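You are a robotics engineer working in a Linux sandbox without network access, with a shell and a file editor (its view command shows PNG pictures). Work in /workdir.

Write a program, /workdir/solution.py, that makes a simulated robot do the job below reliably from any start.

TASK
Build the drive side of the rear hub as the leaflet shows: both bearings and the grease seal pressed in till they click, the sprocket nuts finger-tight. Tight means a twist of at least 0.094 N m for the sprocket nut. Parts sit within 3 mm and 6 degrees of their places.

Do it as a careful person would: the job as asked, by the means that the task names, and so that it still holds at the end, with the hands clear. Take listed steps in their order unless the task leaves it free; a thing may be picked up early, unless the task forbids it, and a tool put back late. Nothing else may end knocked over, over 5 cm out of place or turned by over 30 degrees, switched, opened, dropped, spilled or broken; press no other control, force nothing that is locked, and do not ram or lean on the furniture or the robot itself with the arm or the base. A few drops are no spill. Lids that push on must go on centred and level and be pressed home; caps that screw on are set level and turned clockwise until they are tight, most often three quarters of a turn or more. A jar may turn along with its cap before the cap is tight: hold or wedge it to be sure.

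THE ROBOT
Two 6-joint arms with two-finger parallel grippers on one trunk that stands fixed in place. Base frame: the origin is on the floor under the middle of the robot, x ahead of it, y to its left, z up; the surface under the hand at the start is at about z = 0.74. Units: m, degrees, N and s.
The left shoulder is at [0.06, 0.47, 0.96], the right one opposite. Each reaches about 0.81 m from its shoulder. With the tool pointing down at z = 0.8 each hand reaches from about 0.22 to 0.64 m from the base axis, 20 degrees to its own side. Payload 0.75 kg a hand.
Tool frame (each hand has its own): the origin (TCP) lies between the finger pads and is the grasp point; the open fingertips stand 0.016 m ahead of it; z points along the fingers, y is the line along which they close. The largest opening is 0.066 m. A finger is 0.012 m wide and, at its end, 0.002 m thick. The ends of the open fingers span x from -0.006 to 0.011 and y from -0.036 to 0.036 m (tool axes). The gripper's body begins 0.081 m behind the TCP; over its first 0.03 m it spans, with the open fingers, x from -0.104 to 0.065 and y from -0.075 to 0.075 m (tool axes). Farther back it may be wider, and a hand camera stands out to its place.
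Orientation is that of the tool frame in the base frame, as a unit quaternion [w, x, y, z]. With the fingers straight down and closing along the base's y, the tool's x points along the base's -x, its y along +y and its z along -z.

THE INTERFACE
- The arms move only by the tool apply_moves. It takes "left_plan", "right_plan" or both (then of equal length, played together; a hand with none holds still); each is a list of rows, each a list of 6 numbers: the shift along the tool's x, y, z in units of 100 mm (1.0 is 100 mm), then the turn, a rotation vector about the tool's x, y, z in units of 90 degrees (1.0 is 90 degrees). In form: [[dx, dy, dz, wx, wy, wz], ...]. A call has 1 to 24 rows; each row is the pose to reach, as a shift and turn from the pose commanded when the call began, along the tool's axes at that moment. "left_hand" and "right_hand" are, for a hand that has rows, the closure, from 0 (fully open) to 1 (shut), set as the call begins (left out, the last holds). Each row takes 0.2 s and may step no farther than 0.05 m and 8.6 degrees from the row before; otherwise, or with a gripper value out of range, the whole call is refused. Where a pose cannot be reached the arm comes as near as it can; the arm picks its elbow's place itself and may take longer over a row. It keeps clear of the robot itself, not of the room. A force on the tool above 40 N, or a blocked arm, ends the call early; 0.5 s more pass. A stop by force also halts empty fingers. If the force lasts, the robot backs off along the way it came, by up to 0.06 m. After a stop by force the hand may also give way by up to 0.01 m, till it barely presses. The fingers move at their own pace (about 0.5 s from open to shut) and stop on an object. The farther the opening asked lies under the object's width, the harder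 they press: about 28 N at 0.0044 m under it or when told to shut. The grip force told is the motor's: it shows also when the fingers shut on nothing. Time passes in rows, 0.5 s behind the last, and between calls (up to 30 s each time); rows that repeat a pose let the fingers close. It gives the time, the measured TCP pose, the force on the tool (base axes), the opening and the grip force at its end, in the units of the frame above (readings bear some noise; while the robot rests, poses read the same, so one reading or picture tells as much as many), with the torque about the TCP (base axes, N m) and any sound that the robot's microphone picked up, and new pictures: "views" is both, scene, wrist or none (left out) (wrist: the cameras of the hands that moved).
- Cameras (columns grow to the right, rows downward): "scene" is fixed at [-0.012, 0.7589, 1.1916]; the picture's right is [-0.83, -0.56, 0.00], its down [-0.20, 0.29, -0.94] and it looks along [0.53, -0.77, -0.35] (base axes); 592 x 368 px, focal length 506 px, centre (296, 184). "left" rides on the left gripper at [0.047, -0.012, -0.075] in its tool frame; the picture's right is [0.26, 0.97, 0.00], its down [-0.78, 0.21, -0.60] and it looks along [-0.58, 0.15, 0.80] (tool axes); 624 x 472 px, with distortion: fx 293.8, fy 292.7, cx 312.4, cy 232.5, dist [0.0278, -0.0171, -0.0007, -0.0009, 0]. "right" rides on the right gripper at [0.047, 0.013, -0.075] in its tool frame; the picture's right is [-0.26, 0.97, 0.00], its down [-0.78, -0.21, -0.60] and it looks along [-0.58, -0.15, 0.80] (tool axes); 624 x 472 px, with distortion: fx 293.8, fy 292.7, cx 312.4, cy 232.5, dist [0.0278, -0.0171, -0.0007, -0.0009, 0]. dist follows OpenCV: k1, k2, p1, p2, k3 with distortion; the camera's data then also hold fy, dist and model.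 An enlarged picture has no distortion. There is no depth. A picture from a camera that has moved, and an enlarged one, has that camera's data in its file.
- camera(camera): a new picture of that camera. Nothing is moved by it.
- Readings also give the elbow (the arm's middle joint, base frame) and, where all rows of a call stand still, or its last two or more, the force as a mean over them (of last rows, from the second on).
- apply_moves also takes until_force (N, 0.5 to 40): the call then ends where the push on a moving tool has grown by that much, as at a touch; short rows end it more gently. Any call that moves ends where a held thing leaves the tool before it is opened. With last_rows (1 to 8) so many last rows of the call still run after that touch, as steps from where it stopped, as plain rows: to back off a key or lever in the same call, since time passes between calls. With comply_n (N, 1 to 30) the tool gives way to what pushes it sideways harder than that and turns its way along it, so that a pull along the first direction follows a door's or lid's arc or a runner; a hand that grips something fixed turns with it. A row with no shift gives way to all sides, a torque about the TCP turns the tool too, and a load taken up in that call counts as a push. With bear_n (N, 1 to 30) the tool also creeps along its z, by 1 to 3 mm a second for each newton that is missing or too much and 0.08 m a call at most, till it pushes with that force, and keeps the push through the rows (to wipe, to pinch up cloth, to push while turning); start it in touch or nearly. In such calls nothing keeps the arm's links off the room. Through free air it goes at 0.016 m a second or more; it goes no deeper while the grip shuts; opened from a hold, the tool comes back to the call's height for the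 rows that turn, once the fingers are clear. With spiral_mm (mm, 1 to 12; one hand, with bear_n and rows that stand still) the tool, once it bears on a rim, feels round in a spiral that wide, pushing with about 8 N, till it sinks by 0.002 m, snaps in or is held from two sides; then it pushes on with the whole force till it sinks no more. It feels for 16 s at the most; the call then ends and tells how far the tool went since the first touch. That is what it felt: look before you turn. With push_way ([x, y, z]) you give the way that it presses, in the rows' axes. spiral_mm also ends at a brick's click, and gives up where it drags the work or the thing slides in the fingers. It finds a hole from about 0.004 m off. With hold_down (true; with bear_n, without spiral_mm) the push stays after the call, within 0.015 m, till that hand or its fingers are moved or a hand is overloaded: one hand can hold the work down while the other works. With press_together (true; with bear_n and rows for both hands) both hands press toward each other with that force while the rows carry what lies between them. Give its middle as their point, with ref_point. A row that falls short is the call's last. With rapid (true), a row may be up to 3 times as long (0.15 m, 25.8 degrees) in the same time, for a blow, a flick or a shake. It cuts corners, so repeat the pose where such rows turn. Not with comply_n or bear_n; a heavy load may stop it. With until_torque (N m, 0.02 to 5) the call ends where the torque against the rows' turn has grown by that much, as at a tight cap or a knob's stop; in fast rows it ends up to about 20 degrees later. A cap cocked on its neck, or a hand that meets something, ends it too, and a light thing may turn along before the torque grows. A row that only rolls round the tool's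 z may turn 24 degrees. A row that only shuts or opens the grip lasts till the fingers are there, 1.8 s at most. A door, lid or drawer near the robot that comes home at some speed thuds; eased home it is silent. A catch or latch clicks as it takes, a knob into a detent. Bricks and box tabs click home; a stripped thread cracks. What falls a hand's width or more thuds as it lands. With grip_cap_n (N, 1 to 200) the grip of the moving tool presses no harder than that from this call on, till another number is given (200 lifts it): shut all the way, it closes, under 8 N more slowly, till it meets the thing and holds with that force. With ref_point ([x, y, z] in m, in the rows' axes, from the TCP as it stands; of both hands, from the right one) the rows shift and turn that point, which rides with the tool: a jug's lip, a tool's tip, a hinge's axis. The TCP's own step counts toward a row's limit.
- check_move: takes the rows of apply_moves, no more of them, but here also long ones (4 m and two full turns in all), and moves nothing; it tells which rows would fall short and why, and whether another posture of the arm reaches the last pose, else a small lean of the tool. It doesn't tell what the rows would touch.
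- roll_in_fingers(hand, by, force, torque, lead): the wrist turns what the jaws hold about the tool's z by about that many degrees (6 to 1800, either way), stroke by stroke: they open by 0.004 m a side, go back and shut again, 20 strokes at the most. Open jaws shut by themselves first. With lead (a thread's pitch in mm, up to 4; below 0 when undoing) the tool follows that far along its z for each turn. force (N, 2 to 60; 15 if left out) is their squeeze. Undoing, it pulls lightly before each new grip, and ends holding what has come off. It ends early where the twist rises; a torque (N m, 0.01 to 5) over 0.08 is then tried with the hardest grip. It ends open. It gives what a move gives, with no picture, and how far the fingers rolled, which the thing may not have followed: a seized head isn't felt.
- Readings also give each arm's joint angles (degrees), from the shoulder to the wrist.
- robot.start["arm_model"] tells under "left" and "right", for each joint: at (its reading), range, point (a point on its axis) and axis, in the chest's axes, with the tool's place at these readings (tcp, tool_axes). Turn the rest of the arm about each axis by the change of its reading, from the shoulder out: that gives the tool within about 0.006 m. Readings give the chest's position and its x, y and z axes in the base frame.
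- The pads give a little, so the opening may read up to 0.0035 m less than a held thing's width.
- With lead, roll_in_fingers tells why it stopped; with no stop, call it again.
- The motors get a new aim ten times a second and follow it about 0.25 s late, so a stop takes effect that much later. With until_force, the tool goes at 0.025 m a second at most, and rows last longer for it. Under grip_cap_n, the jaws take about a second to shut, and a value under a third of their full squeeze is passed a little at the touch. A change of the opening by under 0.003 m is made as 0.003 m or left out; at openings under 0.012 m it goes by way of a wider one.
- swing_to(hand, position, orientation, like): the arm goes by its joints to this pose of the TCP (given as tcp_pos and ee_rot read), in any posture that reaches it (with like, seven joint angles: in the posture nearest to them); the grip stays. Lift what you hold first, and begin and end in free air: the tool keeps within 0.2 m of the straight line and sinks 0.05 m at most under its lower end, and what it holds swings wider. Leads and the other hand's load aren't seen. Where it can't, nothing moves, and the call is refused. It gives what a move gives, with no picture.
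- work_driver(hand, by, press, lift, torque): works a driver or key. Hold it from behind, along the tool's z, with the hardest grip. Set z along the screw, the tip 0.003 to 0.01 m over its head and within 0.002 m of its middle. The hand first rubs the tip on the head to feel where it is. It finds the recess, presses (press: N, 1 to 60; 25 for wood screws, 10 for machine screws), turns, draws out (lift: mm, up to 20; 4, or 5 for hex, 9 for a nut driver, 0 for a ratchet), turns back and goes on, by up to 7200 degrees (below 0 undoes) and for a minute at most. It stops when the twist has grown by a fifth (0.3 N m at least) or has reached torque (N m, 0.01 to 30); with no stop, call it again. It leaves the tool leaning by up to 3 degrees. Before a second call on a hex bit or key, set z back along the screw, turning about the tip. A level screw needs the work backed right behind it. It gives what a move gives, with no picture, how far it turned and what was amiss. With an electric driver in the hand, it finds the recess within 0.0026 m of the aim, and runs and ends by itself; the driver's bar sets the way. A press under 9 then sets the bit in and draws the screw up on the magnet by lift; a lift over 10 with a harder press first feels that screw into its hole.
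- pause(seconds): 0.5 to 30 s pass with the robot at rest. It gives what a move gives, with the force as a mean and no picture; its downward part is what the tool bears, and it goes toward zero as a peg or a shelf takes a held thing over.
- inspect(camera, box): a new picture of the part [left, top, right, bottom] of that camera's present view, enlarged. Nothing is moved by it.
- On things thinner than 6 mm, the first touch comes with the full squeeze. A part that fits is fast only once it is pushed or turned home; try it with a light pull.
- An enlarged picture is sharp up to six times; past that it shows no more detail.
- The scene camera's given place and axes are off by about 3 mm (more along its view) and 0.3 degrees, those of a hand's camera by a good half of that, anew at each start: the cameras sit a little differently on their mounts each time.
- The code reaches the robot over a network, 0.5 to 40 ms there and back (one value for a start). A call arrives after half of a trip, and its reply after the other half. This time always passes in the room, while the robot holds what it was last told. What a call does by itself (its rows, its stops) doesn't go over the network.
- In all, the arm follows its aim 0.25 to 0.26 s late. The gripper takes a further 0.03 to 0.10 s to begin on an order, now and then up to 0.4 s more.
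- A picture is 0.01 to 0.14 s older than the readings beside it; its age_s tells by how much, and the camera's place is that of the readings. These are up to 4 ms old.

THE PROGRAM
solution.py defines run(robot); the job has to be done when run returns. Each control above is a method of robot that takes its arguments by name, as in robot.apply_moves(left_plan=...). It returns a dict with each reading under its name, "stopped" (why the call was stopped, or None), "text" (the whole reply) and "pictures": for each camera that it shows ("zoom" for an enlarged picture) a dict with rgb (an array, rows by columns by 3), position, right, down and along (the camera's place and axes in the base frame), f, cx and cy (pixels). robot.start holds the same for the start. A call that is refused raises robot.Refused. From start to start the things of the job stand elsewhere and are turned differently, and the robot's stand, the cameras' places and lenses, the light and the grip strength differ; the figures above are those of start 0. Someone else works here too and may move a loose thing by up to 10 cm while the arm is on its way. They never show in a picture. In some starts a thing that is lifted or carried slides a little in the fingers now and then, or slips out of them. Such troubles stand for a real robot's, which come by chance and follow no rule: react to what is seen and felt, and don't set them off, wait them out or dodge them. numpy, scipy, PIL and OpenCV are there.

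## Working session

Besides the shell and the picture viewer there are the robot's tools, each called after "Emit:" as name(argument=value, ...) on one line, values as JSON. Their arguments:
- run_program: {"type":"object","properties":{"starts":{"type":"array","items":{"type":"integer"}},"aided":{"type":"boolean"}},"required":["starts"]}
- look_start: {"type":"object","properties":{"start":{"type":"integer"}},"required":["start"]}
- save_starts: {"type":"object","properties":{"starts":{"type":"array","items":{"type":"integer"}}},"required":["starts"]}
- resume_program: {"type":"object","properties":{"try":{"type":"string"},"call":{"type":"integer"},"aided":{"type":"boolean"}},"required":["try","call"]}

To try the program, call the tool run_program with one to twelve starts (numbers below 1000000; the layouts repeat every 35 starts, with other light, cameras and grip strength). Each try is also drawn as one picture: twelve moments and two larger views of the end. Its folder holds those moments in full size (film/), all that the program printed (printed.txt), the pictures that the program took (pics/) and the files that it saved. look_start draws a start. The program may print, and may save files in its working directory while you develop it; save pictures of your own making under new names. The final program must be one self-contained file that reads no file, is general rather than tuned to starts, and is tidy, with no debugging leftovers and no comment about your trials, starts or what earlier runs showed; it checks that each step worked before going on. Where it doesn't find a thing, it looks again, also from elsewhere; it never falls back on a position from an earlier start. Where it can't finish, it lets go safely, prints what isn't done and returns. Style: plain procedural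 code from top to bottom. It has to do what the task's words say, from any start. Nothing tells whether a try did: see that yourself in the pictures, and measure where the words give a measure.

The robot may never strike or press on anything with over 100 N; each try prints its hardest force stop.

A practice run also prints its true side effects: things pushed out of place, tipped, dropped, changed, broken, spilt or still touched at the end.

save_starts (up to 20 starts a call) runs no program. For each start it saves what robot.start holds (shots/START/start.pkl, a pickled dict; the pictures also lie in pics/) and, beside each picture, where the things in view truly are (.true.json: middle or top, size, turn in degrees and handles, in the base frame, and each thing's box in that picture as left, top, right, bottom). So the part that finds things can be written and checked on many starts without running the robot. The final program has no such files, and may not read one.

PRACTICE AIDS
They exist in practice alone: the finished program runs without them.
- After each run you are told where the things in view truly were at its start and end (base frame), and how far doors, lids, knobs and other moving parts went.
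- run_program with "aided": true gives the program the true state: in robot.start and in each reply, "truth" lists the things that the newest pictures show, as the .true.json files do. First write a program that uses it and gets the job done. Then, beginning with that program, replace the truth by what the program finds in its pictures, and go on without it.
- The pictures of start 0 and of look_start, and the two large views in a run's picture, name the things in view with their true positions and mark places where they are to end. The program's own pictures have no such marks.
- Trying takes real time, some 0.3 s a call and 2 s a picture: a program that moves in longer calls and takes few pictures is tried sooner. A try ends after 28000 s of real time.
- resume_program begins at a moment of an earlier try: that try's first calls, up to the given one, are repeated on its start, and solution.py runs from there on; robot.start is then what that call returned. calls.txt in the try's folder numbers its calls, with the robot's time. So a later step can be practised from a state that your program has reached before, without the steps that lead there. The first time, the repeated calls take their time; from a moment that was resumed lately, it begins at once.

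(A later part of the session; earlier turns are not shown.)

```bash
cd /workdir && cat src/40_vision.py src/45_parts.py src/50_arm.py
```

```text
# ---------------------------------------------------------------- pictures and the fitting of outlines

def view_of(picture):
    """A picture with its optics; `pose` is the camera's (x right, y down, z along) in the base frame."""
    axes = Rotation.from_matrix(np.array([picture["right"], picture["down"], picture["along"]]).T).as_matrix()
    rgb = np.asarray(picture["rgb"])
    return SimpleNamespace(rgb=rgb, tone=np.sqrt(rgb.astype(np.float32) / 255 + 0.01), fields={}, blind=None,
                           pose=pose_of(picture["position"], axes), size=np.array(rgb.shape[1::-1]),
                           focal=np.array([picture["f"], picture.get("fy", picture["f"])], float),
                           centre=np.array([picture["cx"], picture["cy"]], float) - PIXEL_MIDDLE,
                           lens=np.array(picture.get("dist", np.zeros(5)), float))


PIXEL_MIDDLE = 0.5


def pixels_of(view, points):
    """Pixels of points in the base frame; those behind the camera land far outside of the picture."""
    local = (np.asarray(points) - view.pose[:3, 3]) @ view.pose[:3, :3]
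    flat = np.clip(local[..., :2] / np.maximum(local[..., 2:], 1e-4), -50, 50)
    if view.lens.any():
        k1, k2, p1, p2 = view.lens[:4]
        x, y = flat[..., :1], flat[..., 1:]
        rr = np.minimum(x * x + y * y, 2.5)
        flat = flat * (1 + k1 * rr + k2 * rr * rr) + np.concatenate(
            [2 * p1 * x * y + p2 * (rr + 2 * x * x), p1 * (rr + 2 * y * y) + 2 * p2 * x * y], -1)
    return flat * view.focal + view.centre


def rays_of(view, pixels):
    flat = (np.asarray(pixels, float).reshape(-1, 2) - view.centre) / view.focal
    if view.lens.any():
        flat = cv2.undistortPoints(flat[:, None], np.eye(3), view.lens)[:, 0]
    return unit(np.c_[flat, np.ones(len(flat))]) @ view.pose[:3, :3].T


def on_level(view, pixels, height):
    rays = rays_of(view, pixels)
    return view.pose[:3, 3] + rays * (height - view.pose[2, 3]) / np.minimum(rays[:, 2:], -1e-3)


def sample(image, pixels):
    pixels = np.asarray(pixels, np.float32)
    flat = pixels.reshape(-1, 2)
    padded = np.vstack([flat, np.zeros((-len(flat) % 512 + 512, 2), np.float32)]).reshape(-1, 512, 2)
    values = cv2.remap(image, padded, None, cv2.INTER_LINEAR, borderMode=cv2.BORDER_REPLICATE)
    return values.reshape((-1,) + image.shape[2:])[:len(flat)].reshape(pixels.shape[:-1] + image.shape[2:])


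def in_sight(view, pixels):
    inside = np.all((pixels > 3) & (pixels < view.size - 4), -1)
    if view.blind is not None:
        at = np.clip(pixels, 0, view.size - 1).astype(int)
        inside &= view.blind[at[..., 1], at[..., 0]] == 0
    return inside


def edge_field(view, blur):
    """Per pixel the direction of the edge there as a doubled angle, of a length near 1 on clear edges."""
    if blur not in view.fields:
        smooth = cv2.GaussianBlur(view.tone, (0, 0), 0.8)
        gx, gy = (cv2.Sobel(smooth, cv2.CV_32F, *order, scale=1 / 8) for order in ((1, 0), (0, 1)))
        power = (gx * gx + gy * gy).mean(2)
        floor = max(12 * float(np.quantile(power[::4, ::4], 0.3)), 0.006 ** 2)
        field = np.dstack([(gx * gx - gy * gy).mean(2), (2 * gx * gy).mean(2)]) / (power + floor)[..., None]
        view.fields[blur] = cv2.GaussianBlur(field, (0, 0), blur) if blur else field
    return view.fields[blur]


def outline(view, solids, pose, screens=(), most=700):
    """Points (in the body's frame) and directions of the edges of a body that a view should show."""
    eye = carry(inverse(pose), view.pose[:3, 3])
    flanks = line_samples([line for solid in solids if solid.round for line in flank_lines(solid, eye)], 0.8 * MM)
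    points, tangents, outward = (np.vstack([getattr(solid, name) for solid in solids] + [extra])
                                 for name, extra in zip(("points", "tangents", "outward"), flanks))
    keep = np.flatnonzero(in_sight(view, pixels_of(view, carry(pose, points))))
    keep = keep[np.linspace(0, len(keep) - 1, min(len(keep), 3 * most)).astype(int)]
    probes = points + 0.15 * MM * outward
    keep = keep[~hidden_by(solids, probes[keep], eye)]
    for others, their_pose in screens:
        relative = inverse(their_pose) @ pose
        keep = keep[~hidden_by(others, carry(relative, probes[keep]), carry(relative, eye))]
    return points[keep], tangents[keep]


def drawn(view, points, tangents, pose):
    """Pixels of outline points and the unit normals to the outline there."""
    pixels = pixels_of(view, carry(pose, points))
    along = unit(pixels_of(view, carry(pose, points + 0.05 * MM * tangents)) - pixels)
    return pixels, along[:, ::-1] * [1, -1]


def agreement(view, pixels, normals, blur=0):
    """Per outline point, how well the picture has an edge of that direction there (-1 to 1)."""
    doubled = np.stack([normals[..., 0] ** 2 - normals[..., 1] ** 2, 2 * normals[..., 0] * normals[..., 1]], -1)
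    return (sample(edge_field(view, blur), pixels) * doubled).sum(-1) * in_sight(view, pixels)


def best_shift(view, pixels, normals, reach):
    """The shift in the picture, up to `reach` pixels, that lays an outline best on the edges."""
    every = max(1, len(pixels) // 250)
    pixels, normals = pixels[::every], normals[::every]
    stride = max(1.0, reach / 16)
    steps = np.arange(-reach, reach + 0.1, stride)
    shifts = np.stack(np.meshgrid(steps, steps), -1).reshape(-1, 2)
    scores = agreement(view, pixels + shifts[:, None], normals, 1 if stride < 2 else 2).mean(1)
    return shifts[scores.argmax()]


def edges_across(view, pixels, normals, reach):
    """Offsets along each normal of the picture's edges within `reach` pixels, and their weights."""
    offsets = np.arange(-reach - 2, reach + 2.1, 0.5)
    line = pixels[:, None] + offsets[:, None] * normals[:, None]
    side = normals[:, None, ::-1] * [1, -1]
    tones = sum(sample(view.tone, line + k * side) for k in (-1, 0, 1)) / 3
    slope = np.linalg.norm(tones[:, 3:] - tones[:, :-3] + tones[:, 2:-1] - tones[:, 1:-2], axis=2)
    before, here, after = slope[:, :-2], slope[:, 1:-1], slope[:, 2:]
    where = offsets[2:-3] + 0.25 + 0.25 * (after - before) / np.maximum(2 * here - before - after, 1e-9)
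    peak = (here > before) & (here >= after)
    where = np.where(peak, where, 0)
    clarity = agreement(view, pixels[:, None] + where[..., None] * normals[:, None], normals[:, None])
    return where, peak * np.clip(clarity, 0, 1) ** 2 * np.minimum(here / 0.12, 1) ** 0.5


def pixel_slopes(view, points, normals, origin):
    """How far outline points move along their normals per shift and turn (about origin) of the body."""
    base = pixels_of(view, points)
    slopes = np.stack([((pixels_of(view, points + 1e-5 * axis) - base) * normals).sum(1) / 1e-5
                       for axis in np.eye(3)], 1)
    return np.c_[slopes, np.cross(points - origin, slopes)]


def firmness(shift, tilt, axes=None):
    """The information matrix of a pose known to these standard deviations (along the given axes)."""
    axes = np.eye(3) if axes is None else axes
    both = np.kron(np.eye(2), axes)
    return both @ np.diag(1 / np.r_[np.ones(3) * shift, np.ones(3) * tilt] ** 2) @ both.T


def fit(views, solids, pose, firm, screens=(), search=0, reaches=(7, 4, 3), expected=None):
    """Lay a body's outline on the edges of the views, held to the expected pose with the information `firm`.
    The result has the pose, the share of the outline that met an edge, its count and its information."""
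    expected = pose if expected is None else expected
    result = SimpleNamespace(pose=pose, share=0.0, count=0, firm=np.zeros((6, 6)))
    if search:
        view = views[0]
        pixels, normals = drawn(view, *outline(view, solids, pose, screens), pose)
        if len(pixels) < 12:
            return result
        shift = best_shift(view, pixels, normals, search)
        points = carry(pose, outline(view, solids, pose, screens)[0])
        slopes = pixel_slopes(view, points, normals, pose[:3, 3])
        pose = nudged(pose, np.linalg.solve(slopes.T @ slopes + 0.05 * firm, slopes.T @ (normals @ shift)))
    for reach in reaches:
        slopes, where, weight = [], [], []
        for view in views:
            points, tangents = outline(view, solids, pose, screens)
            if len(points):
                pixels, normals = drawn(view, points, tangents, pose)
                slopes.append(pixel_slopes(view, carry(pose, points), normals, pose[:3, 3]))
                for store, values in zip((where, weight), edges_across(view, pixels, normals, reach)):
                    store.append(values)
        if sum(map(len, slopes)) < 12:
            return result
        slopes, where, weight = np.vstack(slopes), np.vstack(where), np.vstack(weight)
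        trust = min(1.0, 60 / len(slopes))
        step, pull = np.zeros(6), step_between(pose, expected)
        for width in np.geomspace(reach / 2.2, max(0.7, reach / 6), 8):
            miss = where - (slopes @ step)[:, None]
            vote = weight * np.exp(-0.5 * (miss / width) ** 2)
            vote /= vote.sum(1, keepdims=True) + 0.15
            seen = slopes.T * vote.sum(1) @ slopes * trust / width ** 2
            step = np.linalg.solve(seen + firm, slopes.T @ (vote * where).sum(1) * trust / width ** 2 + firm @ pull)
        pose = nudged(pose, step)
        met = (weight * (np.abs(where - (slopes @ step)[:, None]) < 1.3)).max(1) > 0.1
        result = SimpleNamespace(pose=pose, share=float(met.mean()), count=len(met), firm=seen)
    return result


# ---------------------------------------------------------------- the hub, its tray and the parts

HUB = [lathe([(0, 60), (6, 60), (6, 126.5), (4.5, 128.6), (0, 128.6)]),
       lathe([(10.3, 19.6), (75, 19.6), (75, 22.6), (62.5, 22.6), (62.5, 53.5), (75, 53.5), (75, 56.5), (64.7, 56.5),
              (64.7, 83.5), (60, 83.5), (59, 82.5), (59, 61.5), (28.9, 61.5), (28.9, 80), (23, 80), (23, 85), (22.2, 85.9),
              (19.3, 85.9), (18.6, 85), (18.6, 74.5), (10.3, 74.5)]),
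       prism(rectangle(-95, 95, -85, 85), 0, 10.5, spacing=4.1)]
HUB += [prism(rectangle(28, 60, -3, 3, (45 + 90 * k) * DEG), 61.5, 80.2, spacing=2.3) for k in range(4)]
TRAY = [prism(rectangle(-190, 115, -380, 400), -9, 0, spacing=10)]
KINDS = {}


def table_height():
    return cell.hub[2, 3] - 9 * MM


def obstacles(*ignored):
    return [(HUB + TRAY, cell.hub)] + [(KINDS[thing.kind].solids, thing.pose) for thing in cell.things
                                       if not any(thing is other for other in ignored)]


# ---------------------------------------------------------------- the arms' geometry

HANDS = ("left", "right")
LOW_JOINTS = np.array([-120, -60, 12, -165, 14, -166]) * DEG
HIGH_JOINTS = np.array([120, 78, 150, 165, 121, 166]) * DEG


def spin(axis, angles):
    """Rotation matrices about the y (1) or z (2) axis, for any array of angles."""
    i, j = (2, 0) if axis == 1 else (0, 1)
    result = np.zeros(np.shape(angles) + (3, 3))
    result[..., axis, axis] = 1
    result[..., i, i] = result[..., j, j] = np.cos(angles)
    result[..., j, i] = np.sin(angles)
    result[..., i, j] = -result[..., j, i]
    return result


def links_of(arm, joints):
    """Elbow, wrist, tool pose and joint axes. The joints are waist, shoulder, elbow, forearm, wrist and hand."""
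    waist, shoulder, elbow, forearm, wrist, hand = np.moveaxis(np.asarray(joints, float), -1, 0)
    plane = spin(2, waist)
    upper, lower = plane @ spin(1, shoulder), plane @ spin(1, shoulder + elbow)
    rolled = lower @ spin(2, forearm)
    tool = np.zeros(plane.shape[:-2] + (4, 4))
    tool[..., :3, :3] = rolled @ spin(1, wrist) @ spin(2, hand)
    at_elbow = arm.shoulder + arm.lengths[0] * upper[..., 2]
    at_wrist = at_elbow + arm.lengths[1] * lower[..., 2]
    tool[..., :3, 3] = at_wrist + arm.lengths[2] * tool[..., :3, 2]
    tool[..., 3, 3] = 1
    axes = np.stack([plane[..., 2], plane[..., 1], plane[..., 1], lower[..., 2], rolled[..., 1], tool[..., :3, 2]], -2)
    return at_elbow, at_wrist, tool, axes


def tool_at(arm, joints):
    return links_of(arm, joints)[2]


def jacobian(arm, joints, point=None):
    """Shift (of the TCP or another point of the hand) and turn per turn of each joint."""
    elbow, wrist, tool, axes = links_of(arm, joints)
    pivots = np.array([arm.shoulder, arm.shoulder, elbow, wrist, wrist, wrist])
    return np.c_[np.cross(axes, (tool[:3, 3] if point is None else point) - pivots), axes].T


def joints_for(arm, tools):
    """The joint angles for any array of tool poses; out of reach they leave the joints' ranges."""
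    upper, lower, hand = arm.lengths
    reach = tools[..., :3, 3] - hand * tools[..., :3, 2] - arm.shoulder
    waist = np.arctan2(reach[..., 1], reach[..., 0])
    elbow = np.arccos(np.clip(((reach ** 2).sum(-1) - upper ** 2 - lower ** 2) / (2 * upper * lower), -1, 1))
    shoulder = (np.arctan2(np.hypot(reach[..., 0], reach[..., 1]), reach[..., 2])
                - np.arctan2(lower * np.sin(elbow), upper + lower * np.cos(elbow)))
    rest = np.swapaxes(spin(2, waist) @ spin(1, shoulder + elbow), -1, -2) @ tools[..., :3, :3]
    return np.stack([waist, shoulder, elbow, np.arctan2(rest[..., 1, 2], rest[..., 0, 2]),
                     np.arccos(np.clip(rest[..., 2, 2], -1, 1)), np.arctan2(rest[..., 2, 1], -rest[..., 2, 0])], -1)


def joint_margin(joints):
    return np.minimum(joints - LOW_JOINTS, HIGH_JOINTS - joints).min(-1)


def read_pose(reply, hand):
    w, x, y, z = reply[hand + "_ee_rot"]
    return pose_of(reply[hand + "_tcp_pos"], Rotation.from_quat([x, y, z, w]).as_matrix())


def new_arm(start, hand):
    model = start["arm_model"][hand]
    points = np.array(model["point"] + [model["tcp"]])[[1, 3, 5, 7]]
    arm = SimpleNamespace(hand=hand, shoulder=points[0] + start["chest position"],
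                          lengths=np.linalg.norm(np.diff(points, axis=0), axis=1))
    joints = joints_for(arm, pose_of(model["tcp"] + np.array(start["chest position"]),
                                     Rotation.from_matrix(np.array(model["tool_axes"]).T).as_matrix()))
    arm.signs = np.sign((links_of(arm, joints)[3] * np.delete(model["axis"], 2, 0)).sum(1))
    arm.zeros = joints - arm.signs * np.delete(model["at"], 2) * DEG
    return arm


def read_joints(arm, reply):
    """The joint angles, refined by the finer reading of the tool's pose."""
    joints = arm.zeros + arm.signs * np.delete(reply[arm.hand + "_joint angles"], 2) * DEG
    weights = np.r_[np.ones(3) / (0.1 * MM), np.ones(3) / (0.05 * DEG)]
    slopes = jacobian(arm, joints) * weights[:, None]
    miss = step_between(tool_at(arm, joints), read_pose(reply, arm.hand)) * weights
    return joints + np.linalg.solve(slopes.T @ slopes + np.eye(6) / (0.035 * DEG) ** 2, slopes.T @ miss)
```

```bash
cd /workdir && cat src/60_motion.py src/70_looking.py
```

```text
# ---------------------------------------------------------------- moving a soft arm

WIDEST = 66 * MM
STIFFNESS = np.array([0.75, 4.6, 3.96, 0.18, 0.65, 0.18]) / DEG
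cell = SimpleNamespace()


def command(name, **arguments):
    reply = getattr(cell.robot, name)(**arguments)
    take_readings(reply)
    return reply


def take_readings(reply):
    for arm in cell.arms:
        arm.joints = read_joints(arm, reply)
        arm.gap = reply[arm.hand + "_finger_gap"]
        arm.wrench = np.r_[reply[arm.hand + "_wrist_force"], reply[arm.hand + "_wrist_torque"]]


def tool_of(arm, joints=None):
    """Where the tool truly is at these readings of the joints."""
    return tool_at(arm, (arm.joints if joints is None else joints) + arm.offsets)


def readings_for(arm, tools):
    return joints_for(arm, tools) - arm.offsets


def dead_band(arm, joints):
    """Middle and half width of the band in which each joint rests off its aim, from its sag and its friction."""
    elbow, wrist, tool, _ = links_of(arm, joints)
    load = -0.9 * sum(jacobian(arm, joints, point)[2] * (np.arange(6) < count) for point, count in (
        ((arm.shoulder + elbow) / 2, 2), ((elbow + wrist) / 2, 3), (wrist + 0.08 * tool[:3, 2], 6)))
    middle = np.array([0, 1.55, 0.9, 9.8, 1.3, 0]) * load * DEG
    if arm.held:
        middle -= KINDS[arm.held.kind].mass * 9.81 * jacobian(arm, joints, (tool @ arm.grasp)[:3, 3])[2] / STIFFNESS
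    return middle + arm.bias, np.array([0.16, 0.2 + 0.75 * abs(load[1]), 0.36, 0.17, 0.19, 0.15]) * DEG


def spaced(arm, corners, pace):
    """Joint angles along a path, about `pace` apart at the tool; the first corner is left out."""
    path = []
    for start, end in zip(corners, corners[1:]):
        tools = tool_at(arm, start + np.linspace(0, 1, 9)[:, None] * (end - start))
        steps = np.array([step_between(a, b) for a, b in zip(tools, tools[1:])]) * 8
        count = math.ceil(max(np.linalg.norm(steps[:, :3], axis=1).max() / pace, 1e-3,
                              np.linalg.norm(steps[:, 3:], axis=1).max() / (7.8 * DEG)))
        path += [start + (end - start) * (k + 1) / count for k in range(count)]
    return path


def play(arm, aims, **options):
    """Send joint aims as rows. The rows are rounded as the robot rounds them, which keeps its aim known."""
    aims = spaced(arm, [joints_for(arm, arm.aim)] + list(aims), 46 * MM)
    for part in np.array_split(aims, math.ceil(len(aims) / 24)):
        rows = []
        for step in inverse(arm.aim) @ tool_at(arm, part):
            twist = np.round(turn_vector(step[:3, :3]) / (90 * DEG), 3)
            rotation = turn(twist * 90 * DEG)
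            shift = np.round((step[:3, 3] + arm.lengths[2] * (rotation[:, 2] - step[:3, 2])) * 10, 3)
            rows.append(shift.tolist() + twist.tolist())
        reply = command("apply_moves", views="none", **{arm.hand + "_plan": rows}, **options)
        arm.aim = arm.aim @ pose_of(shift / 10, rotation)
        arm.heard += reply["text"].lower().count("click")
        if reply["stopped"]:
            arm.bias, arm.astray = np.zeros(6), True
            arm.aim = tool_at(arm, arm.joints - dead_band(arm, arm.joints)[0])
            return False
    return True


def follow(arm, path, free=True, **options):
    """Take the joints along a path of readings, leading each through its dead band; in free air, learn the bands."""
    aims, previous = [], arm.joints
    lead = joints_for(arm, arm.aim) - arm.joints + dead_band(arm, arm.joints)[0]
    for joints in path:
        middle, half = dead_band(arm, joints)
        way = (joints - previous) / (0.03 * DEG)
        lead = lead + np.minimum(np.abs(way), 1) * (np.sign(way) * half - lead)
        aims.append(joints - middle + lead)
        before, previous = previous, joints
    start = arm.joints
    done = play(arm, aims, **options)
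    if done and free:
        middle, half = dead_band(arm, arm.joints)
        lag = arm.joints - joints_for(arm, arm.aim) - middle
        slid = (np.abs(way) > 1) & ((arm.joints - (start if len(path) == 1 else before)) * np.sign(way) > 0.05 * DEG)
        arm.bias = arm.bias + lag - np.where(slid, -np.sign(way) * half, np.clip(lag, -half, half))
    return done


def correction(arm, goal, point):
    """The miss of a point of the tool from its goal, and joint steps that mend it with little use of the elbow."""
    tool = tool_of(arm)
    miss = np.r_[carry(goal, point) - carry(tool, point), turn_vector(goal[:3, :3] @ tool[:3, :3].T)]
    weights = np.r_[np.ones(3) / (0.2 * MM), np.ones(3) / (0.4 * DEG)]
    slopes = jacobian(arm, arm.joints + arm.offsets, carry(tool, point)) * weights[:, None]
    damping = np.diag(1 / (np.array([2, 2, 0.6, 2, 2, 1]) * DEG) ** 2)
    return miss, np.linalg.solve(slopes.T @ slopes + damping, slopes.T @ (miss * weights))


def settle(arm, goal, point=(0, 0, 0.012), aside=0.5 * MM, along=1.0 * MM, tries=7):
    """Close in on a pose until a point of the tool is within `aside` across and `along` in height."""
    for attempt in range(tries + 1):
        miss, step = correction(arm, goal, point)
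        if np.hypot(*miss[:2]) < aside and abs(miss[2]) < along and np.linalg.norm(miss[3:]) < 1.2 * DEG:
            return True
        if attempt == tries or not follow(arm, [np.clip(arm.joints + step, LOW_JOINTS - 4 * DEG, HIGH_JOINTS + 3 * DEG)]):
            return False


def within_reach(arm, tool):
    """Joint readings for a pose, drawn in toward the shoulder if the arm is too short."""
    reach = tool[:3, 3] - arm.lengths[2] * tool[:3, 2] - arm.shoulder
    upper, lower = arm.lengths[:2]
    longest = upper ** 2 + lower ** 2 + 2 * upper * lower * math.cos(LOW_JOINTS[2] + arm.offsets[2])
    excess = max(0.0, math.hypot(*reach[:2]) - math.sqrt(longest - reach[2] ** 2))
    return np.clip(readings_for(arm, shifted(tool, -excess * heading(bearing_of(reach)))), LOW_JOINTS, HIGH_JOINTS)


def slide(arm, goal, pace=20 * MM, free=True, **options):
    """Move the tool in a straight line."""
    start = tool_of(arm)
    step = step_between(start, goal)
    count = math.ceil(max(np.linalg.norm(step[:3]) / pace, np.linalg.norm(step[3:]) / (7 * DEG), 1e-3))
    path = [within_reach(arm, nudged(start, step * (k + 1) / count)) for k in range(count)]
    return follow(arm, path, free, **options)


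def grip(arm, gap, force=200):
    options = {arm.hand + "_plan": [[0] * 6], arm.hand + "_hand": float(np.clip(1 - gap / WIDEST, 0, 1))}
    command("apply_moves", views="none", grip_cap_n=force, **options)


def room_for(tools, balls, bodies, enough=12 * MM):
    """The clearance of balls that ride on the tool, for an array of tool poses."""
    clouds = balls[:, :3] @ np.swapaxes(tools[:, :3, :3], 1, 2) + tools[:, None, :3, 3]
    table = (clouds[..., 2] - balls[:, 3]).min(1) - table_height()
    return np.minimum(table, clearance(clouds, balls[:, 3], bodies, enough))


def moving_balls(arm):
    balls = hand_cloud(arm.gap)
    if arm.held:
        points = carry(arm.grasp, KINDS[arm.held.kind].skin)
        balls = np.vstack([balls, np.c_[points, np.zeros(len(points))]])
    return balls


def raised(arm, joints, balls, level):
    tool = tool_of(arm, joints)
    rise = level - (carry(tool, balls[:, :3])[:, 2] - balls[:, 3]).min()
    return within_reach(arm, shifted(tool, UP * rise)) if rise > 0 else joints


def travel(arm, goal, **options):
    """Take the arm to these joint readings over everything in between."""
    arm.parked = False
    balls, bodies = moving_balls(arm), obstacles(arm.held)
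    needed = min(20 * MM, room_for(tool_of(arm, np.array([arm.joints, goal])), balls, bodies, 20 * MM).min()) - 1 * MM
    straight = [arm.joints] + spaced(arm, [arm.joints, goal], 40 * MM)
    for level in table_height() + np.array([0, 50, 80, 120, 150, 180, 210, 240]) * MM:
        corners = [arm.joints] + [raised(arm, joints, balls, level) for joints in straight] + [goal]
        corners = [joints for k, joints in enumerate(corners) if k == 0 or np.any(joints != corners[k - 1])]
        tools = tool_of(arm, np.array(spaced(arm, corners, 15 * MM) + [goal]))
        away = np.minimum(*(np.linalg.norm(tools[:, :3, 3] - tool_of(arm, end)[:3, 3], axis=1)
                            for end in (arm.joints, goal)))
        if np.all(room_for(tools, balls, bodies, 20 * MM) > np.minimum(needed + 0.2 * away, 19 * MM)):
            break
    arm.bias = arm.bias * (arm.astray or np.abs(goal - arm.joints).max() < 20 * DEG)
    return follow(arm, spaced(arm, corners, 42 * MM) + [goal], **options)


def park(arm):
    """Fold the arm away on its own side; a swing there also makes its aim known again."""
    joints = np.array([-8 * np.sign(arm.shoulder[1]), -8, 95, 0, 85, np.clip(arm.joints[5] / DEG, -150, 150)]) * DEG
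    travel(arm, joints)
    arm.parked = True
    if arm.astray:
        tool = tool_at(arm, joints)
        position, (x, y, z, w) = np.round(tool[:3, 3], 3), np.round(Rotation.from_matrix(tool[:3, :3]).as_quat(), 3)
        command("swing_to", hand=arm.hand, position=position.tolist(), orientation=[float(v) for v in (w, x, y, z)])
        arm.aim = pose_of(position, Rotation.from_quat([x, y, z, w]).as_matrix())
        arm.bias, arm.astray = np.zeros(6), False


def take_turn(arm):
    for other in cell.arms:
        if other is not arm and not other.parked:
            park(other)


# ---------------------------------------------------------------- looking, and learning the arms' errors from the hub

def look(arm, centre=None, radius=0.0):
    """A picture from the hand's camera, enlarged on a ball if one is given; its pose is corrected."""
    optics, box = arm.optics, None
    if centre is not None:
        optics.pose = tool_of(arm) @ arm.mount
        rim = pixels_of(optics, centre + radius * np.vstack([optics.pose[:3, :2].T, -optics.pose[:3, :2].T]))
        half = optics.size / 2 * np.clip((np.ptp(rim, axis=0) / optics.size).max(), 1 / 6, 1)
        middle = np.clip((rim.min(0) + rim.max(0)) / 2, half, optics.size - half)
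        box = np.r_[middle - half, middle + half]
    return enlarged(arm, box)


def enlarged(arm, box):
    if box is None or box[2] - box[0] > 0.9 * arm.optics.size[0]:
        view = view_of(cell.robot.camera(camera=arm.hand)["pictures"][arm.hand])
    else:
        view = view_of(cell.robot.inspect(camera=arm.hand, box=[round(v) for v in box])["pictures"]["zoom"])
    view.arm, view.gap, view.joints = arm, arm.gap, joints_for(arm, view.pose @ inverse(arm.told_mount))
    place_view(view)
    mask_fingers(view, view.tool, arm.gap)
    return view


def place_view(view):
    view.tool = tool_of(view.arm, view.joints)
    view.pose = view.tool @ view.arm.mount


def viewpoints(arm, target, distances, spot=-14 * DEG):
    """Joint readings that show a point in the part of the picture that the fingers leave free, the angle of
    each line of sight from the vertical, and its length."""
    azimuth, slant, roll, distance = (grid.ravel() for grid in np.meshgrid(
        np.arange(0, 360, 20) * DEG, np.arange(0, 61, 10) * DEG, np.arange(0, 360, 20) * DEG, distances))
    sight = spin(2, azimuth) @ spin(1, math.pi - slant) @ spin(2, roll)
    cameras = np.tile(np.eye(4), (len(sight), 1, 1))
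    cameras[:, :3, :3] = sight @ turn([spot, 0, 0])
    cameras[:, :3, 3] = target - sight[:, :, 2] * distance[:, None]
    tools = cameras @ inverse(arm.mount)
    joints = readings_for(arm, tools)
    good = (joint_margin(joints) > 3 * DEG) & (tools[:, 2, 2] < -0.5)
    return joints[good], slant[good], distance[good]


def first_clear(arm, joints, cost, needed):
    """The cheapest of these joint readings at which the hand is clear of everything, or None."""
    order = np.argsort(cost)
    for batch in np.array_split(order, len(order) // 40 + 1):
        if len(batch):
            clear = room_for(tool_of(arm, joints[batch]), moving_balls(arm), obstacles(arm.held), needed) >= needed
            if clear.any():
                return joints[batch[clear.argmax()]]
    return None


def sight_hub(view, found):
    """Note where a view showed the hub, and work out anew the hub's place and both arms' joint and camera errors."""
    lever = cross_matrix(found.pose[:3, 3] - view.tool[:3, 3] + view.arm.lengths[2] * view.tool[:3, 2])
    wobble = np.block([[np.eye(3) * 0.4 * MM, -lever * 0.12 * DEG], [np.zeros((3, 3)), np.eye(3) * 0.12 * DEG]])
    firm = np.linalg.inv(np.linalg.inv(found.firm + firmness(0.1, 1.0)) * 4 + wobble @ wobble.T)
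    cell.sightings.append((view.arm, view.joints, inverse(view.pose) @ found.pose, firm))
    for _ in range(3):
        spread, drift = [0.1, 0.1, 0.02, 0.01 * DEG, 0.01 * DEG, 0.2], [np.r_[0, 0, 0, -turn_vector(
            turn_onto(cell.hub[:3, 2], UP))[:2], 0]]
        for arm in cell.arms:
            spread += list(np.array([1, 1, 1, 3, 2, 4]) * DEG) + [arm.mount_doubt] * 3 + [0.2 * DEG] * 3
            drift += [arm.offsets, step_between(arm.first_mount, arm.mount)]
        normal = np.diag(1 / np.array(spread) ** 2)
        pull = -normal @ np.concatenate(drift)
        for arm, joints, seen, firm in cell.sightings:
            tool = tool_of(arm, joints)
            hub, axes, at = tool @ arm.mount @ seen, tool[:3, :3], 6 + 12 * HANDS.index(arm.hand)
            slopes = np.zeros((6, 30))
            slopes[:, :6] = -np.eye(6)
            slopes[:, at:at + 6] = jacobian(arm, joints + arm.offsets, hub[:3, 3])
            slopes[:, at + 6:at + 12] = np.block([[axes, -cross_matrix(hub[:3, 3] - (tool @ arm.mount)[:3, 3]) @ axes],
                                                  [np.zeros((3, 3)), axes]])
            miss = step_between(cell.hub, hub)
            weight = firm / max(1.0, miss @ firm @ miss / 25) ** 0.5
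            normal += slopes.T @ weight @ slopes
            pull -= slopes.T @ weight @ miss
        step = np.linalg.solve(normal, pull)
        cell.hub = nudged(cell.hub, step[:6])
        for arm, part in zip(cell.arms, step[6:].reshape(2, 12)):
            arm.offsets, arm.mount = arm.offsets + part[:6], nudged(arm.mount, part[6:])
    place_view(view)


def search_hub(view):
    """The best fit of the hub anywhere on the table in a picture."""
    best, where = -1.0, cell.hub
    steps = np.arange(-48, 49, 6) * MM
    shifts = np.stack(np.meshgrid(steps, steps, [0]), -1).reshape(-1, 3)
    for x, y in itertools.product(np.arange(0.35, 0.76, 0.1), np.arange(-0.3, 0.41, 0.1)):
        pose = pose_of((x, y, cell.hub[2, 3]))
        points, tangents = outline(view, HUB, pose, most=200)
        if len(points) > 60:
            normals = drawn(view, points, tangents, pose)[1]
            scores = agreement(view, pixels_of(view, carry(pose, points) + shifts[:, None]), normals, 2).mean(1)
            if scores.max() * min(1, len(points) / 200) > best:
                best, where = scores.max() * min(1, len(points) / 200), shifted(pose, shifts[scores.argmax()])
    return fit([view], HUB, where, firmness(0.02, 4 * DEG), search=10, reaches=(9, 7, 5, 3, 3))


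def find_hub(arm):
    """Look over the table from several places until the hub shows."""
    for x, y in ((0.5, 0.08), (0.5, -0.1), (0.5, 0.25), (0.62, 0.08), (0.4, 0.0)):
        joints, slant, _ = viewpoints(arm, np.array([x, y, table_height()]), [0.42])
        goal = first_clear(arm, joints, 4 * slant + np.abs(joints - arm.joints).max(1), 12 * MM)
        if goal is not None:
            travel(arm, goal)
            view = look(arm)
            found = search_hub(view)
            if found.share > 0.55 and found.count > 200:
                cell.hub = cell.hub if cell.sightings else pose_of(found.pose[:3, 3])
                sight_hub(view, found)
                return True
    return False


def calibrate(arm):
    """See the hub from postures that differ as much as they can."""
    top = carry(cell.hub, [0, 0, 60 * MM])
    joints, slant, distance = viewpoints(arm, top, [0.22, 0.27, 0.33, 0.4])
    scale, visited, doubt = np.array([3, 3, 1.5, 1, 1.5, 0.5]), [arm.joints], 12 * MM
    for _ in range(7):
        novelty = np.min([np.linalg.norm((joints - seen) * scale, axis=1) for seen in visited], 0)
        effort = np.abs((joints - arm.joints) * [4, 4, 2, 1, 1, 1]).max(1)
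        goal = first_clear(arm, joints, 8 * distance + 0.15 * effort - np.minimum(novelty, 2), 45 * MM)
        if goal is None:
            break
        visited.append(goal)
        travel(arm, goal)
        view = look(arm, carry(cell.hub, [0, 0, 60 * MM]), 85 * MM + doubt)
        found = fit([view], HUB, cell.hub, firmness(doubt, doubt * 5), search=view.focal[0] * doubt * 10,
                    reaches=(12, 7, 4, 3))
        if found.share > 0.5 and found.count > 150:
            sight_hub(view, found)
            doubt = max(4 * MM, 0.7 * doubt)
    return sum(seen[0] is arm for seen in cell.sightings) >= 4


def set_up(robot):
    cell.robot, cell.things, cell.sightings = robot, [], []
    cell.hub = pose_of((0.53, 0.08, 0.75))
    cell.arms = [new_arm(robot.start, hand) for hand in HANDS]
    take_readings(robot.start)
    for arm in cell.arms:
        arm.aim, arm.astray, arm.parked = tool_at(arm, arm.joints), True, False
        arm.offsets, arm.bias, arm.held, arm.heard = np.zeros(6), np.zeros(6), None, 0
        arm.optics = view_of(robot.start["pictures"][arm.hand])
        arm.mount = arm.first_mount = arm.told_mount = inverse(arm.aim) @ arm.optics.pose
        arm.mount_doubt = 1.8 * MM
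```

```bash
cd /workdir && cat solution.py dev/dv.py dev/xl.py dev/m.py dev/ba.py
```

```text
import sys; sys.path.insert(0,'/workdir/dev')
from xl import *
def run(robot):
    t0=time.time(); set_up(robot)
    for arm in cell.arms: park(arm)
    for arm in cell.arms:
        take_turn(arm)
        print(find_hub(arm),calibrate(arm),time.time()-t0,time.process_time())
        for gap in (66,30,10):
            grip(arm,gap*MM); T=tool_of(arm)
            for side in (-1,1)[:1+(gap>20)]:
                save_view(look(arm,carry(T,[0.0025,side*arm.gap/2*(gap>20),0.005]),0.018),f'fing_{arm.hand}_{gap}_{side}')
        grip(arm,66*MM)
    report()
    n=0
    for t in robot.start['truth']:
        c=np.array(t['centre']); arm=cell.arms[int(c[1]<0)]
        if t['name']=='cush rubber' and (n:=n+1)>2: continue
    todo=sorted([(t['name'].replace(' ','_'),np.array(t['centre']),np.linalg.norm(t['size'])/2) for t in robot.start['truth']],key=lambda t:t[1][1])
    todo+=[('driver',carry(cell.hub,[-.14,.3,.031]),0.04)]
    seen={}
    for name,c,r in todo+[('hub',carry(cell.hub,[0,0,.09]),0.075),('boss',carry(cell.hub,[0,0,.1]),0.035)]:
        seen[name]=seen.get(name,0)+1
        if seen[name]>2: continue
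        arm=cell.arms[int(c[1]<0)]; take_turn(arm)
        joints,slant,dist=viewpoints(arm,c,[0.14,0.17,0.2,0.25,0.3]); prev=[]
        for k,want in enumerate((0,30,50,60,40) if r>0.05 or name=='boss' else (0,35,60)):
            eye=(tool_of(arm,joints)@arm.mount)[:,:3,3]
            cost=np.abs(slant-want*DEG)*4+dist*8+0.15*np.abs(joints-arm.joints).max(1)-sum(np.minimum(np.linalg.norm(unit(eye-c)-unit(p-c),axis=1),0.9) for p in prev)
            g=first_clear(arm,joints,cost,0.07 if name not in('hub','boss') else 0.02)
            if g is None: continue
            travel(arm,g); v=look(arm,c,r*1.05+0.004); prev.append(v.pose[:3,3]); save_view(v,f'{name}{seen[name]}_{k}',c=c)
    print(time.time()-t0)
"""dev helpers: load the src modules into one namespace, draw overlays"""
import sys, glob, pickle, os, time, json
sys.path.insert(0,'/workdir'); sys.path.insert(0,'/workdir/dev')
from PIL import Image
from tools_view import mont
for _f in sorted(glob.glob('/workdir/src/*.py')):
    exec(compile(open(_f).read(),_f,'exec'),globals())
np.set_printoptions(precision=4, suppress=True, linewidth=200, legacy='1.25')
def loadv(path):
    d=pickle.load(open(path+'.pkl','rb')); p=dict(d['pic']); p['rgb']=np.array(Image.open(path+'.png').convert('RGB'))
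    v=view_of(p); v.state=d['state']; v.truth=d.get('truth'); return v
def overlay(view,items,scale=1,crop=None,gamma=0.8):
    im=(255*(view.rgb/255.)**gamma).astype(np.uint8)
    o=np.zeros(2)
    if crop is not None:
        x0,y0,x1,y1=[int(c) for c in crop]; im=cv2.getRectSubPix(im,(x1-x0,y1-y0),((x0+x1-1)/2,(y0+y1-1)/2)); o=np.array([x0,y0])
    im=cv2.resize(im,None,fx=scale,fy=scale,interpolation=cv2.INTER_CUBIC)
    cols=[(255,0,0),(0,255,0),(0,255,255),(255,0,255),(255,255,0)]
    for k,it in enumerate(items):
        pts,tan=outline(view,it[0],it[1],it[2] if len(it)>2 else (),most=3000)
        for u in pixels_of(view,carry(it[1],pts)):
            x,y=(u-o+0.5)*scale-0.5
            if 0<=x<im.shape[1]-1 and 0<=y<im.shape[0]-1: im[int(round(y)),int(round(x))]=cols[k%5]
    return im
def tcp_of(state,hand):
    q=state[hand+'_ee_rot']; return pose_of(state[hand+'_tcp_pos'],Rotation.from_quat([q[1],q[2],q[3],q[0]]).as_matrix())
def loadw(path,mask=True):
    d=pickle.load(open(path+'.pkl','rb')); rgb=np.array(Image.open(path+'.png').convert('RGB'))
    v=view_of(dict(rgb=rgb,right=[1,0,0],down=[0,1,0],along=[0,0,1],position=[0,0,0],f=1,cx=0,cy=0))
    for k,x in d.items(): setattr(v,k,x)
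    if mask: mask_fingers(v,v.tool,v.gap)
    return v
def truth_of(start):
    T={}
    for c in ('scene','left','right'):
        for t in json.load(open(f'/workdir/shots/{start}/pics/000_{c}.true.json'))['things']: T[(t['name'],)+tuple(t['centre'])]=t
    return list(T.values())
"""exploration helpers on top of src"""
from dv import *
import dv
def save_view(view,name,**extra):
    Image.fromarray(view.rgb).save(name+'.png')
    pickle.dump(dict(pose=view.pose,focal=view.focal,centre=view.centre,lens=view.lens,tool=view.tool,gap=view.gap,hand=view.arm.hand,joints=view.joints,hub=cell.hub,mount=view.arm.mount,told=view.arm.told_mount,**extra),open(name+'.pkl','wb'))
def report():
    print('hub',cell.hub[:3,3],turn_vector(cell.hub[:3,:3])/DEG)
    for a in cell.arms: print(a.hand,np.round(a.offsets/DEG,2),np.round(step_between(a.told_mount,a.mount)/np.r_[[MM]*3,[DEG]*3],2))
    M=np.array([step_between(cell.hub,tool_of(a,j)@a.mount@s) for a,j,s,f in cell.sightings]); print(len(M),'res',np.round(M.std(0)/np.r_[[MM]*3,[DEG]*3],2))
import sys; sys.path.insert(0,'/workdir/dev')
from dv import *
run,w,cols=sys.argv[1],int(sys.argv[2]),int(sys.argv[3])
fs=[f for p in sys.argv[4:] for f in sorted(glob.glob(f'/workdir/runs/{run}/{p}.png'))]
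ims=[]
for f in fs:
    i=np.array(Image.open(f).convert('RGB')); i=cv2.resize((255*(i/255.)**0.8).astype(np.uint8),(w,w*i.shape[0]//i.shape[1]),interpolation=cv2.INTER_AREA)
    cv2.putText(i,os.path.basename(f)[:-4],(3,12),0,0.4,(255,255,0),1); ims.append(i)
mont(ims,cols,'/workdir/pics/m.png'); print(len(ims))
from dv import *
def allpts(S,eye):
    P=[s.points for s in S]; T=[s.tangents for s in S]; O=[s.outward for s in S]
    for s in S:
        if s.round:
            for a,b,n in flank_lines(s,eye):
                f=(np.arange(16)[:,None]+.5)/16; P.append(a+f*(b-a)); T.append(np.tile(unit(b-a),(16,1))); O.append(np.tile(n,(16,1)))
    return np.vstack(P),np.vstack(T),np.vstack(O)
def bundle(model,D,free,obs,iters=4,width=(1.5,1.0,0.8,0.7,0.7,0.7),intr=False,prior=3.0):
    """obs: list of SimpleNamespace(view,pose,firm,screens,expected,[cam])"""
    D=dict(D); cams=sorted({o.cam for o in obs}) if intr else []; n=len(free)+4*len(cams)
    for it in range(iters):
        w=width[min(it,len(width)-1)]
        S=model(D); Sd=[model({**D,k:D[k]+0.002}) for k in free]
        H=np.eye(n)/prior**2; g=np.zeros(n); st=[]; sh=[]
        for o in obs:
            v=o.view; eye=carry(inverse(o.pose),v.pose[:3,3]); P,T,O=allpts(S,eye)
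            k=np.flatnonzero(in_sight(v,pixels_of(v,carry(o.pose,P)))); pr=P+0.15*MM*O
            k=k[~hidden_by(S,pr[k],eye)]
            for oth,tp in getattr(o,'screens',()):
                rel=inverse(tp)@o.pose; k=k[~hidden_by(oth,carry(rel,pr[k]),carry(rel,eye))]
            px,nr=drawn(v,P[k],T[k],o.pose); A=pixel_slopes(v,carry(o.pose,P[k]),nr,o.pose[:3,3])
            B=np.zeros((len(k),n))
            for j,s in enumerate(Sd):
                Pj=allpts(s,eye)[0]
                if len(Pj)==len(P): B[:,j]=((pixels_of(v,carry(o.pose,Pj[k]))-px)*nr).sum(1)/0.002
            if intr:
                j=len(free)+4*cams.index(o.cam); c=px-v.centre
                B[:,j]=(c*nr).sum(1)/100; B[:,j+1:j+3]=nr; B[:,j+3]=(c*nr).sum(1)*((c/v.focal)**2).sum(1)/100
            where,wt=edges_across(v,px,nr,int(3*w+1)); vote=wt*np.exp(-.5*(where/w)**2); vote/=vote.sum(1,keepdims=True)+0.15
            W=vote.sum(1); y=(vote*where).sum(1); sh.append(np.sqrt((vote*where**2).sum()/W.sum()))
            Aa=A.T*W@A+o.firm; Ab=A.T*W@B; ga=A.T@y+o.firm@step_between(o.pose,o.expected); Ai=np.linalg.inv(Aa)
            H+=B.T*W@B-Ab.T@Ai@Ab; g+=B.T@y-Ab.T@Ai@ga; st.append((Ai,Ab,ga))
        x=np.linalg.solve(H,g)
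        for o,(Ai,Ab,ga) in zip(obs,st): o.pose=nudged(o.pose,Ai@(ga-Ab@x))
        for j,k in enumerate(free): D[k]=round(float(D[k]+x[j]),3)
        if intr:
            for o in obs:
                j=len(free)+4*cams.index(o.cam); o.view.focal=o.view.focal*(1+x[j]/100); o.view.centre=o.view.centre+x[j+1:j+3]; o.view.lens=o.view.lens+[x[j+3]/100,0,0,0,0]
    print('rms',np.mean(sh).round(3)); sd=np.sqrt(np.diag(np.linalg.inv(H)))
    print(', '.join(f'{k}={D[k]:.2f}' for j,k in enumerate(free)))
    for c in cams:
        v=[o for o in obs if o.cam==c][0].view; print(c,v.focal,v.centre,v.lens[:2])
    return D
```

```bash
cd /workdir && python3 dev/m.py 015_start5 400 4 'sprocket_carrier1_[0-4]' 'rear_sprocket1_[0-4]' 'driver1_[12]'; ls runs/015_start5/*.png | wc -l
```

```text
12
67
```

View /workdir/pics/m.png

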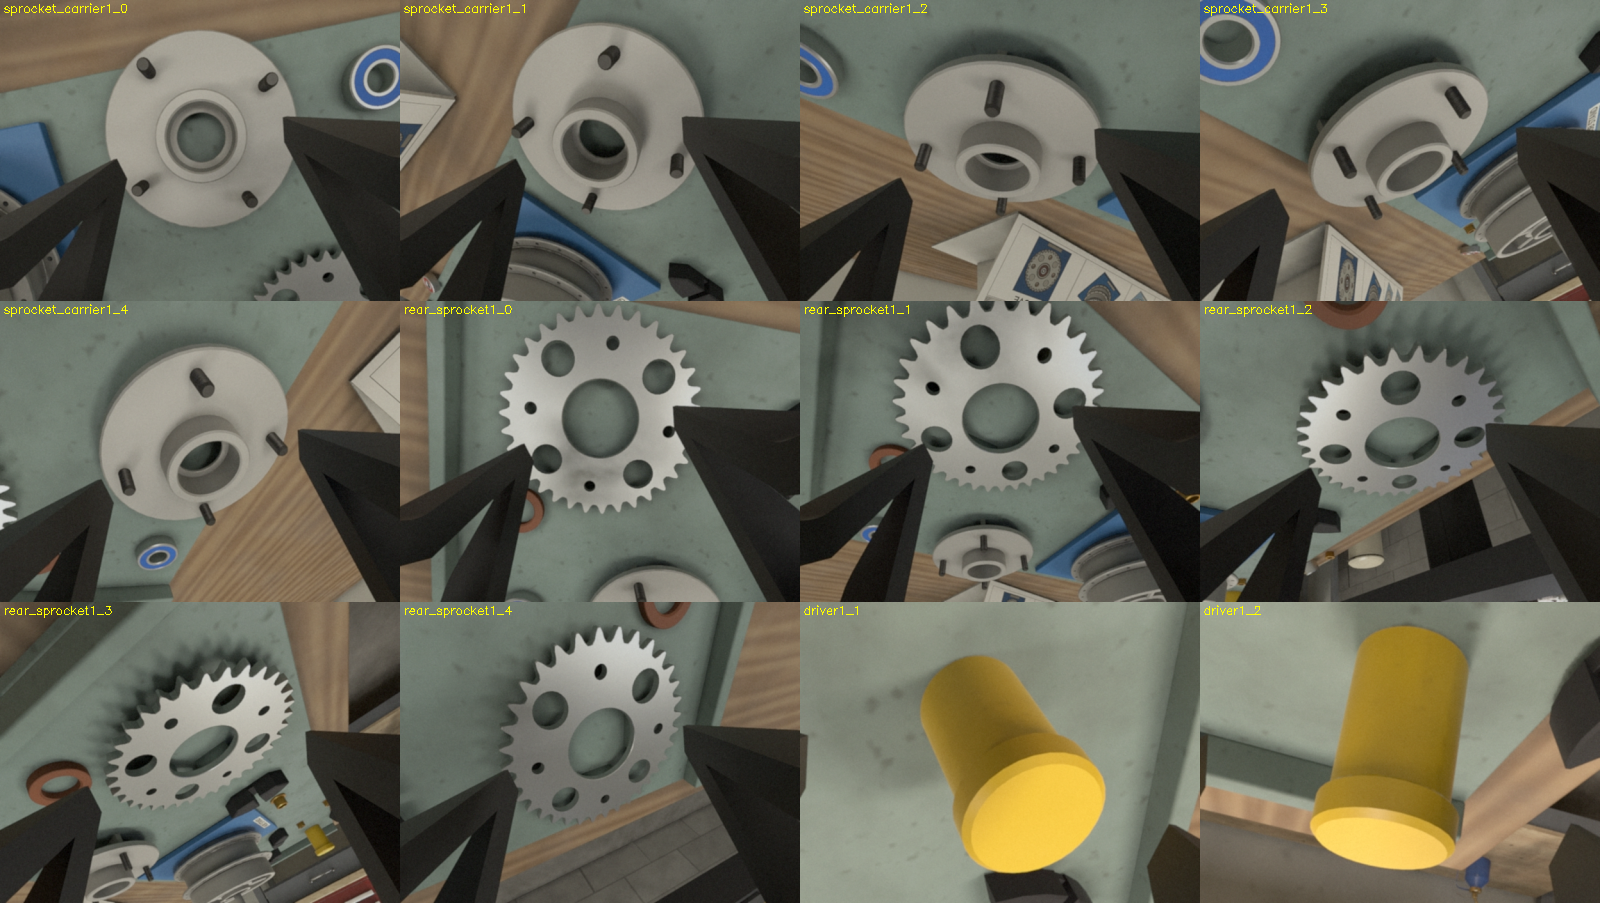

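```bash
cd /workdir && python3 dev/m.py 004_start7 620 3 'lf[0-8]'
```

```text
9
```

View /workdir/pics/m.png

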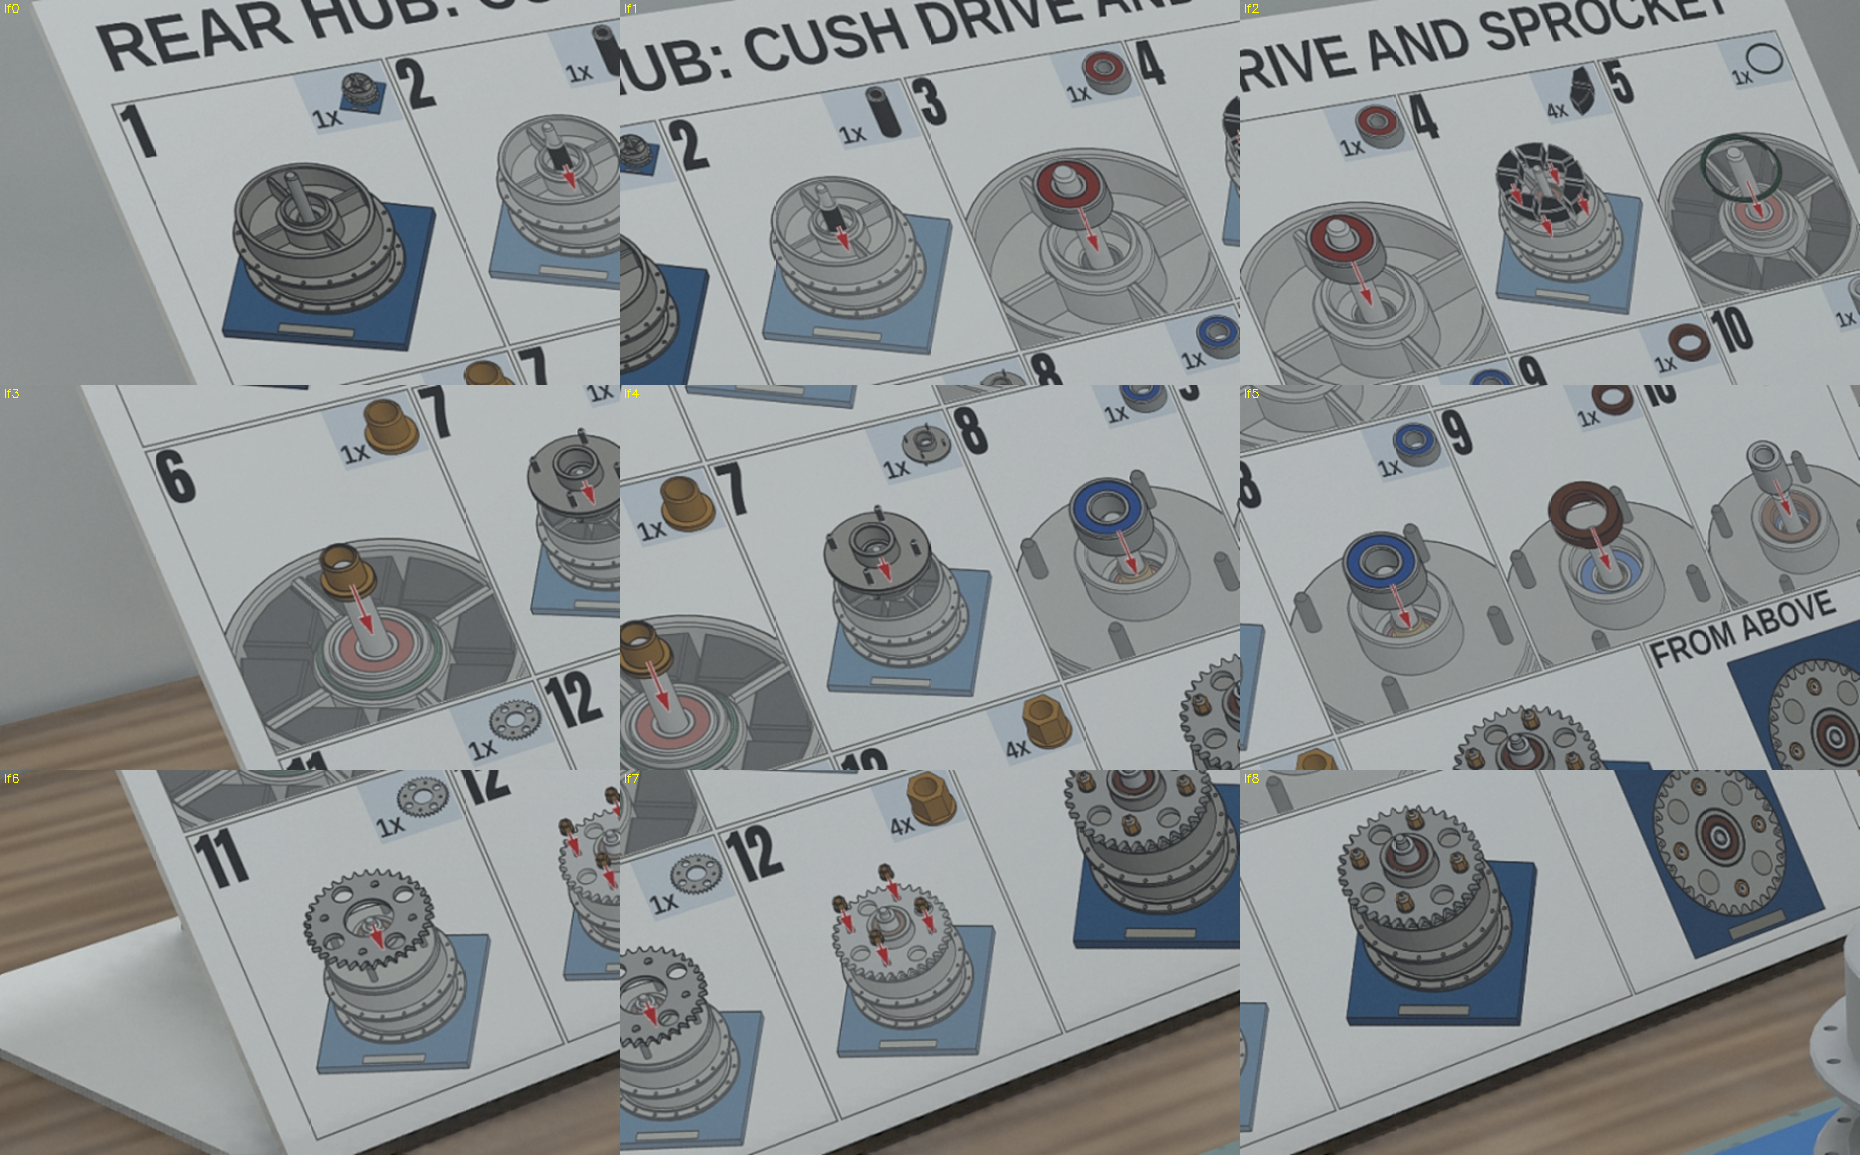

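```bash
cd /workdir && python3 dev/m.py 015_start0 460 4 'distance_tube1_[12]' 'hub_bearing1_[12]' 'carrier_bearing1_[12]' 'grease_seal1_[12]' 'axle_collar1_[12]' 'flanged_sleeve1_[12]' 'sealing_ring1_[12]' 'sprocket_nut1_[12]'
```

```text
16
```

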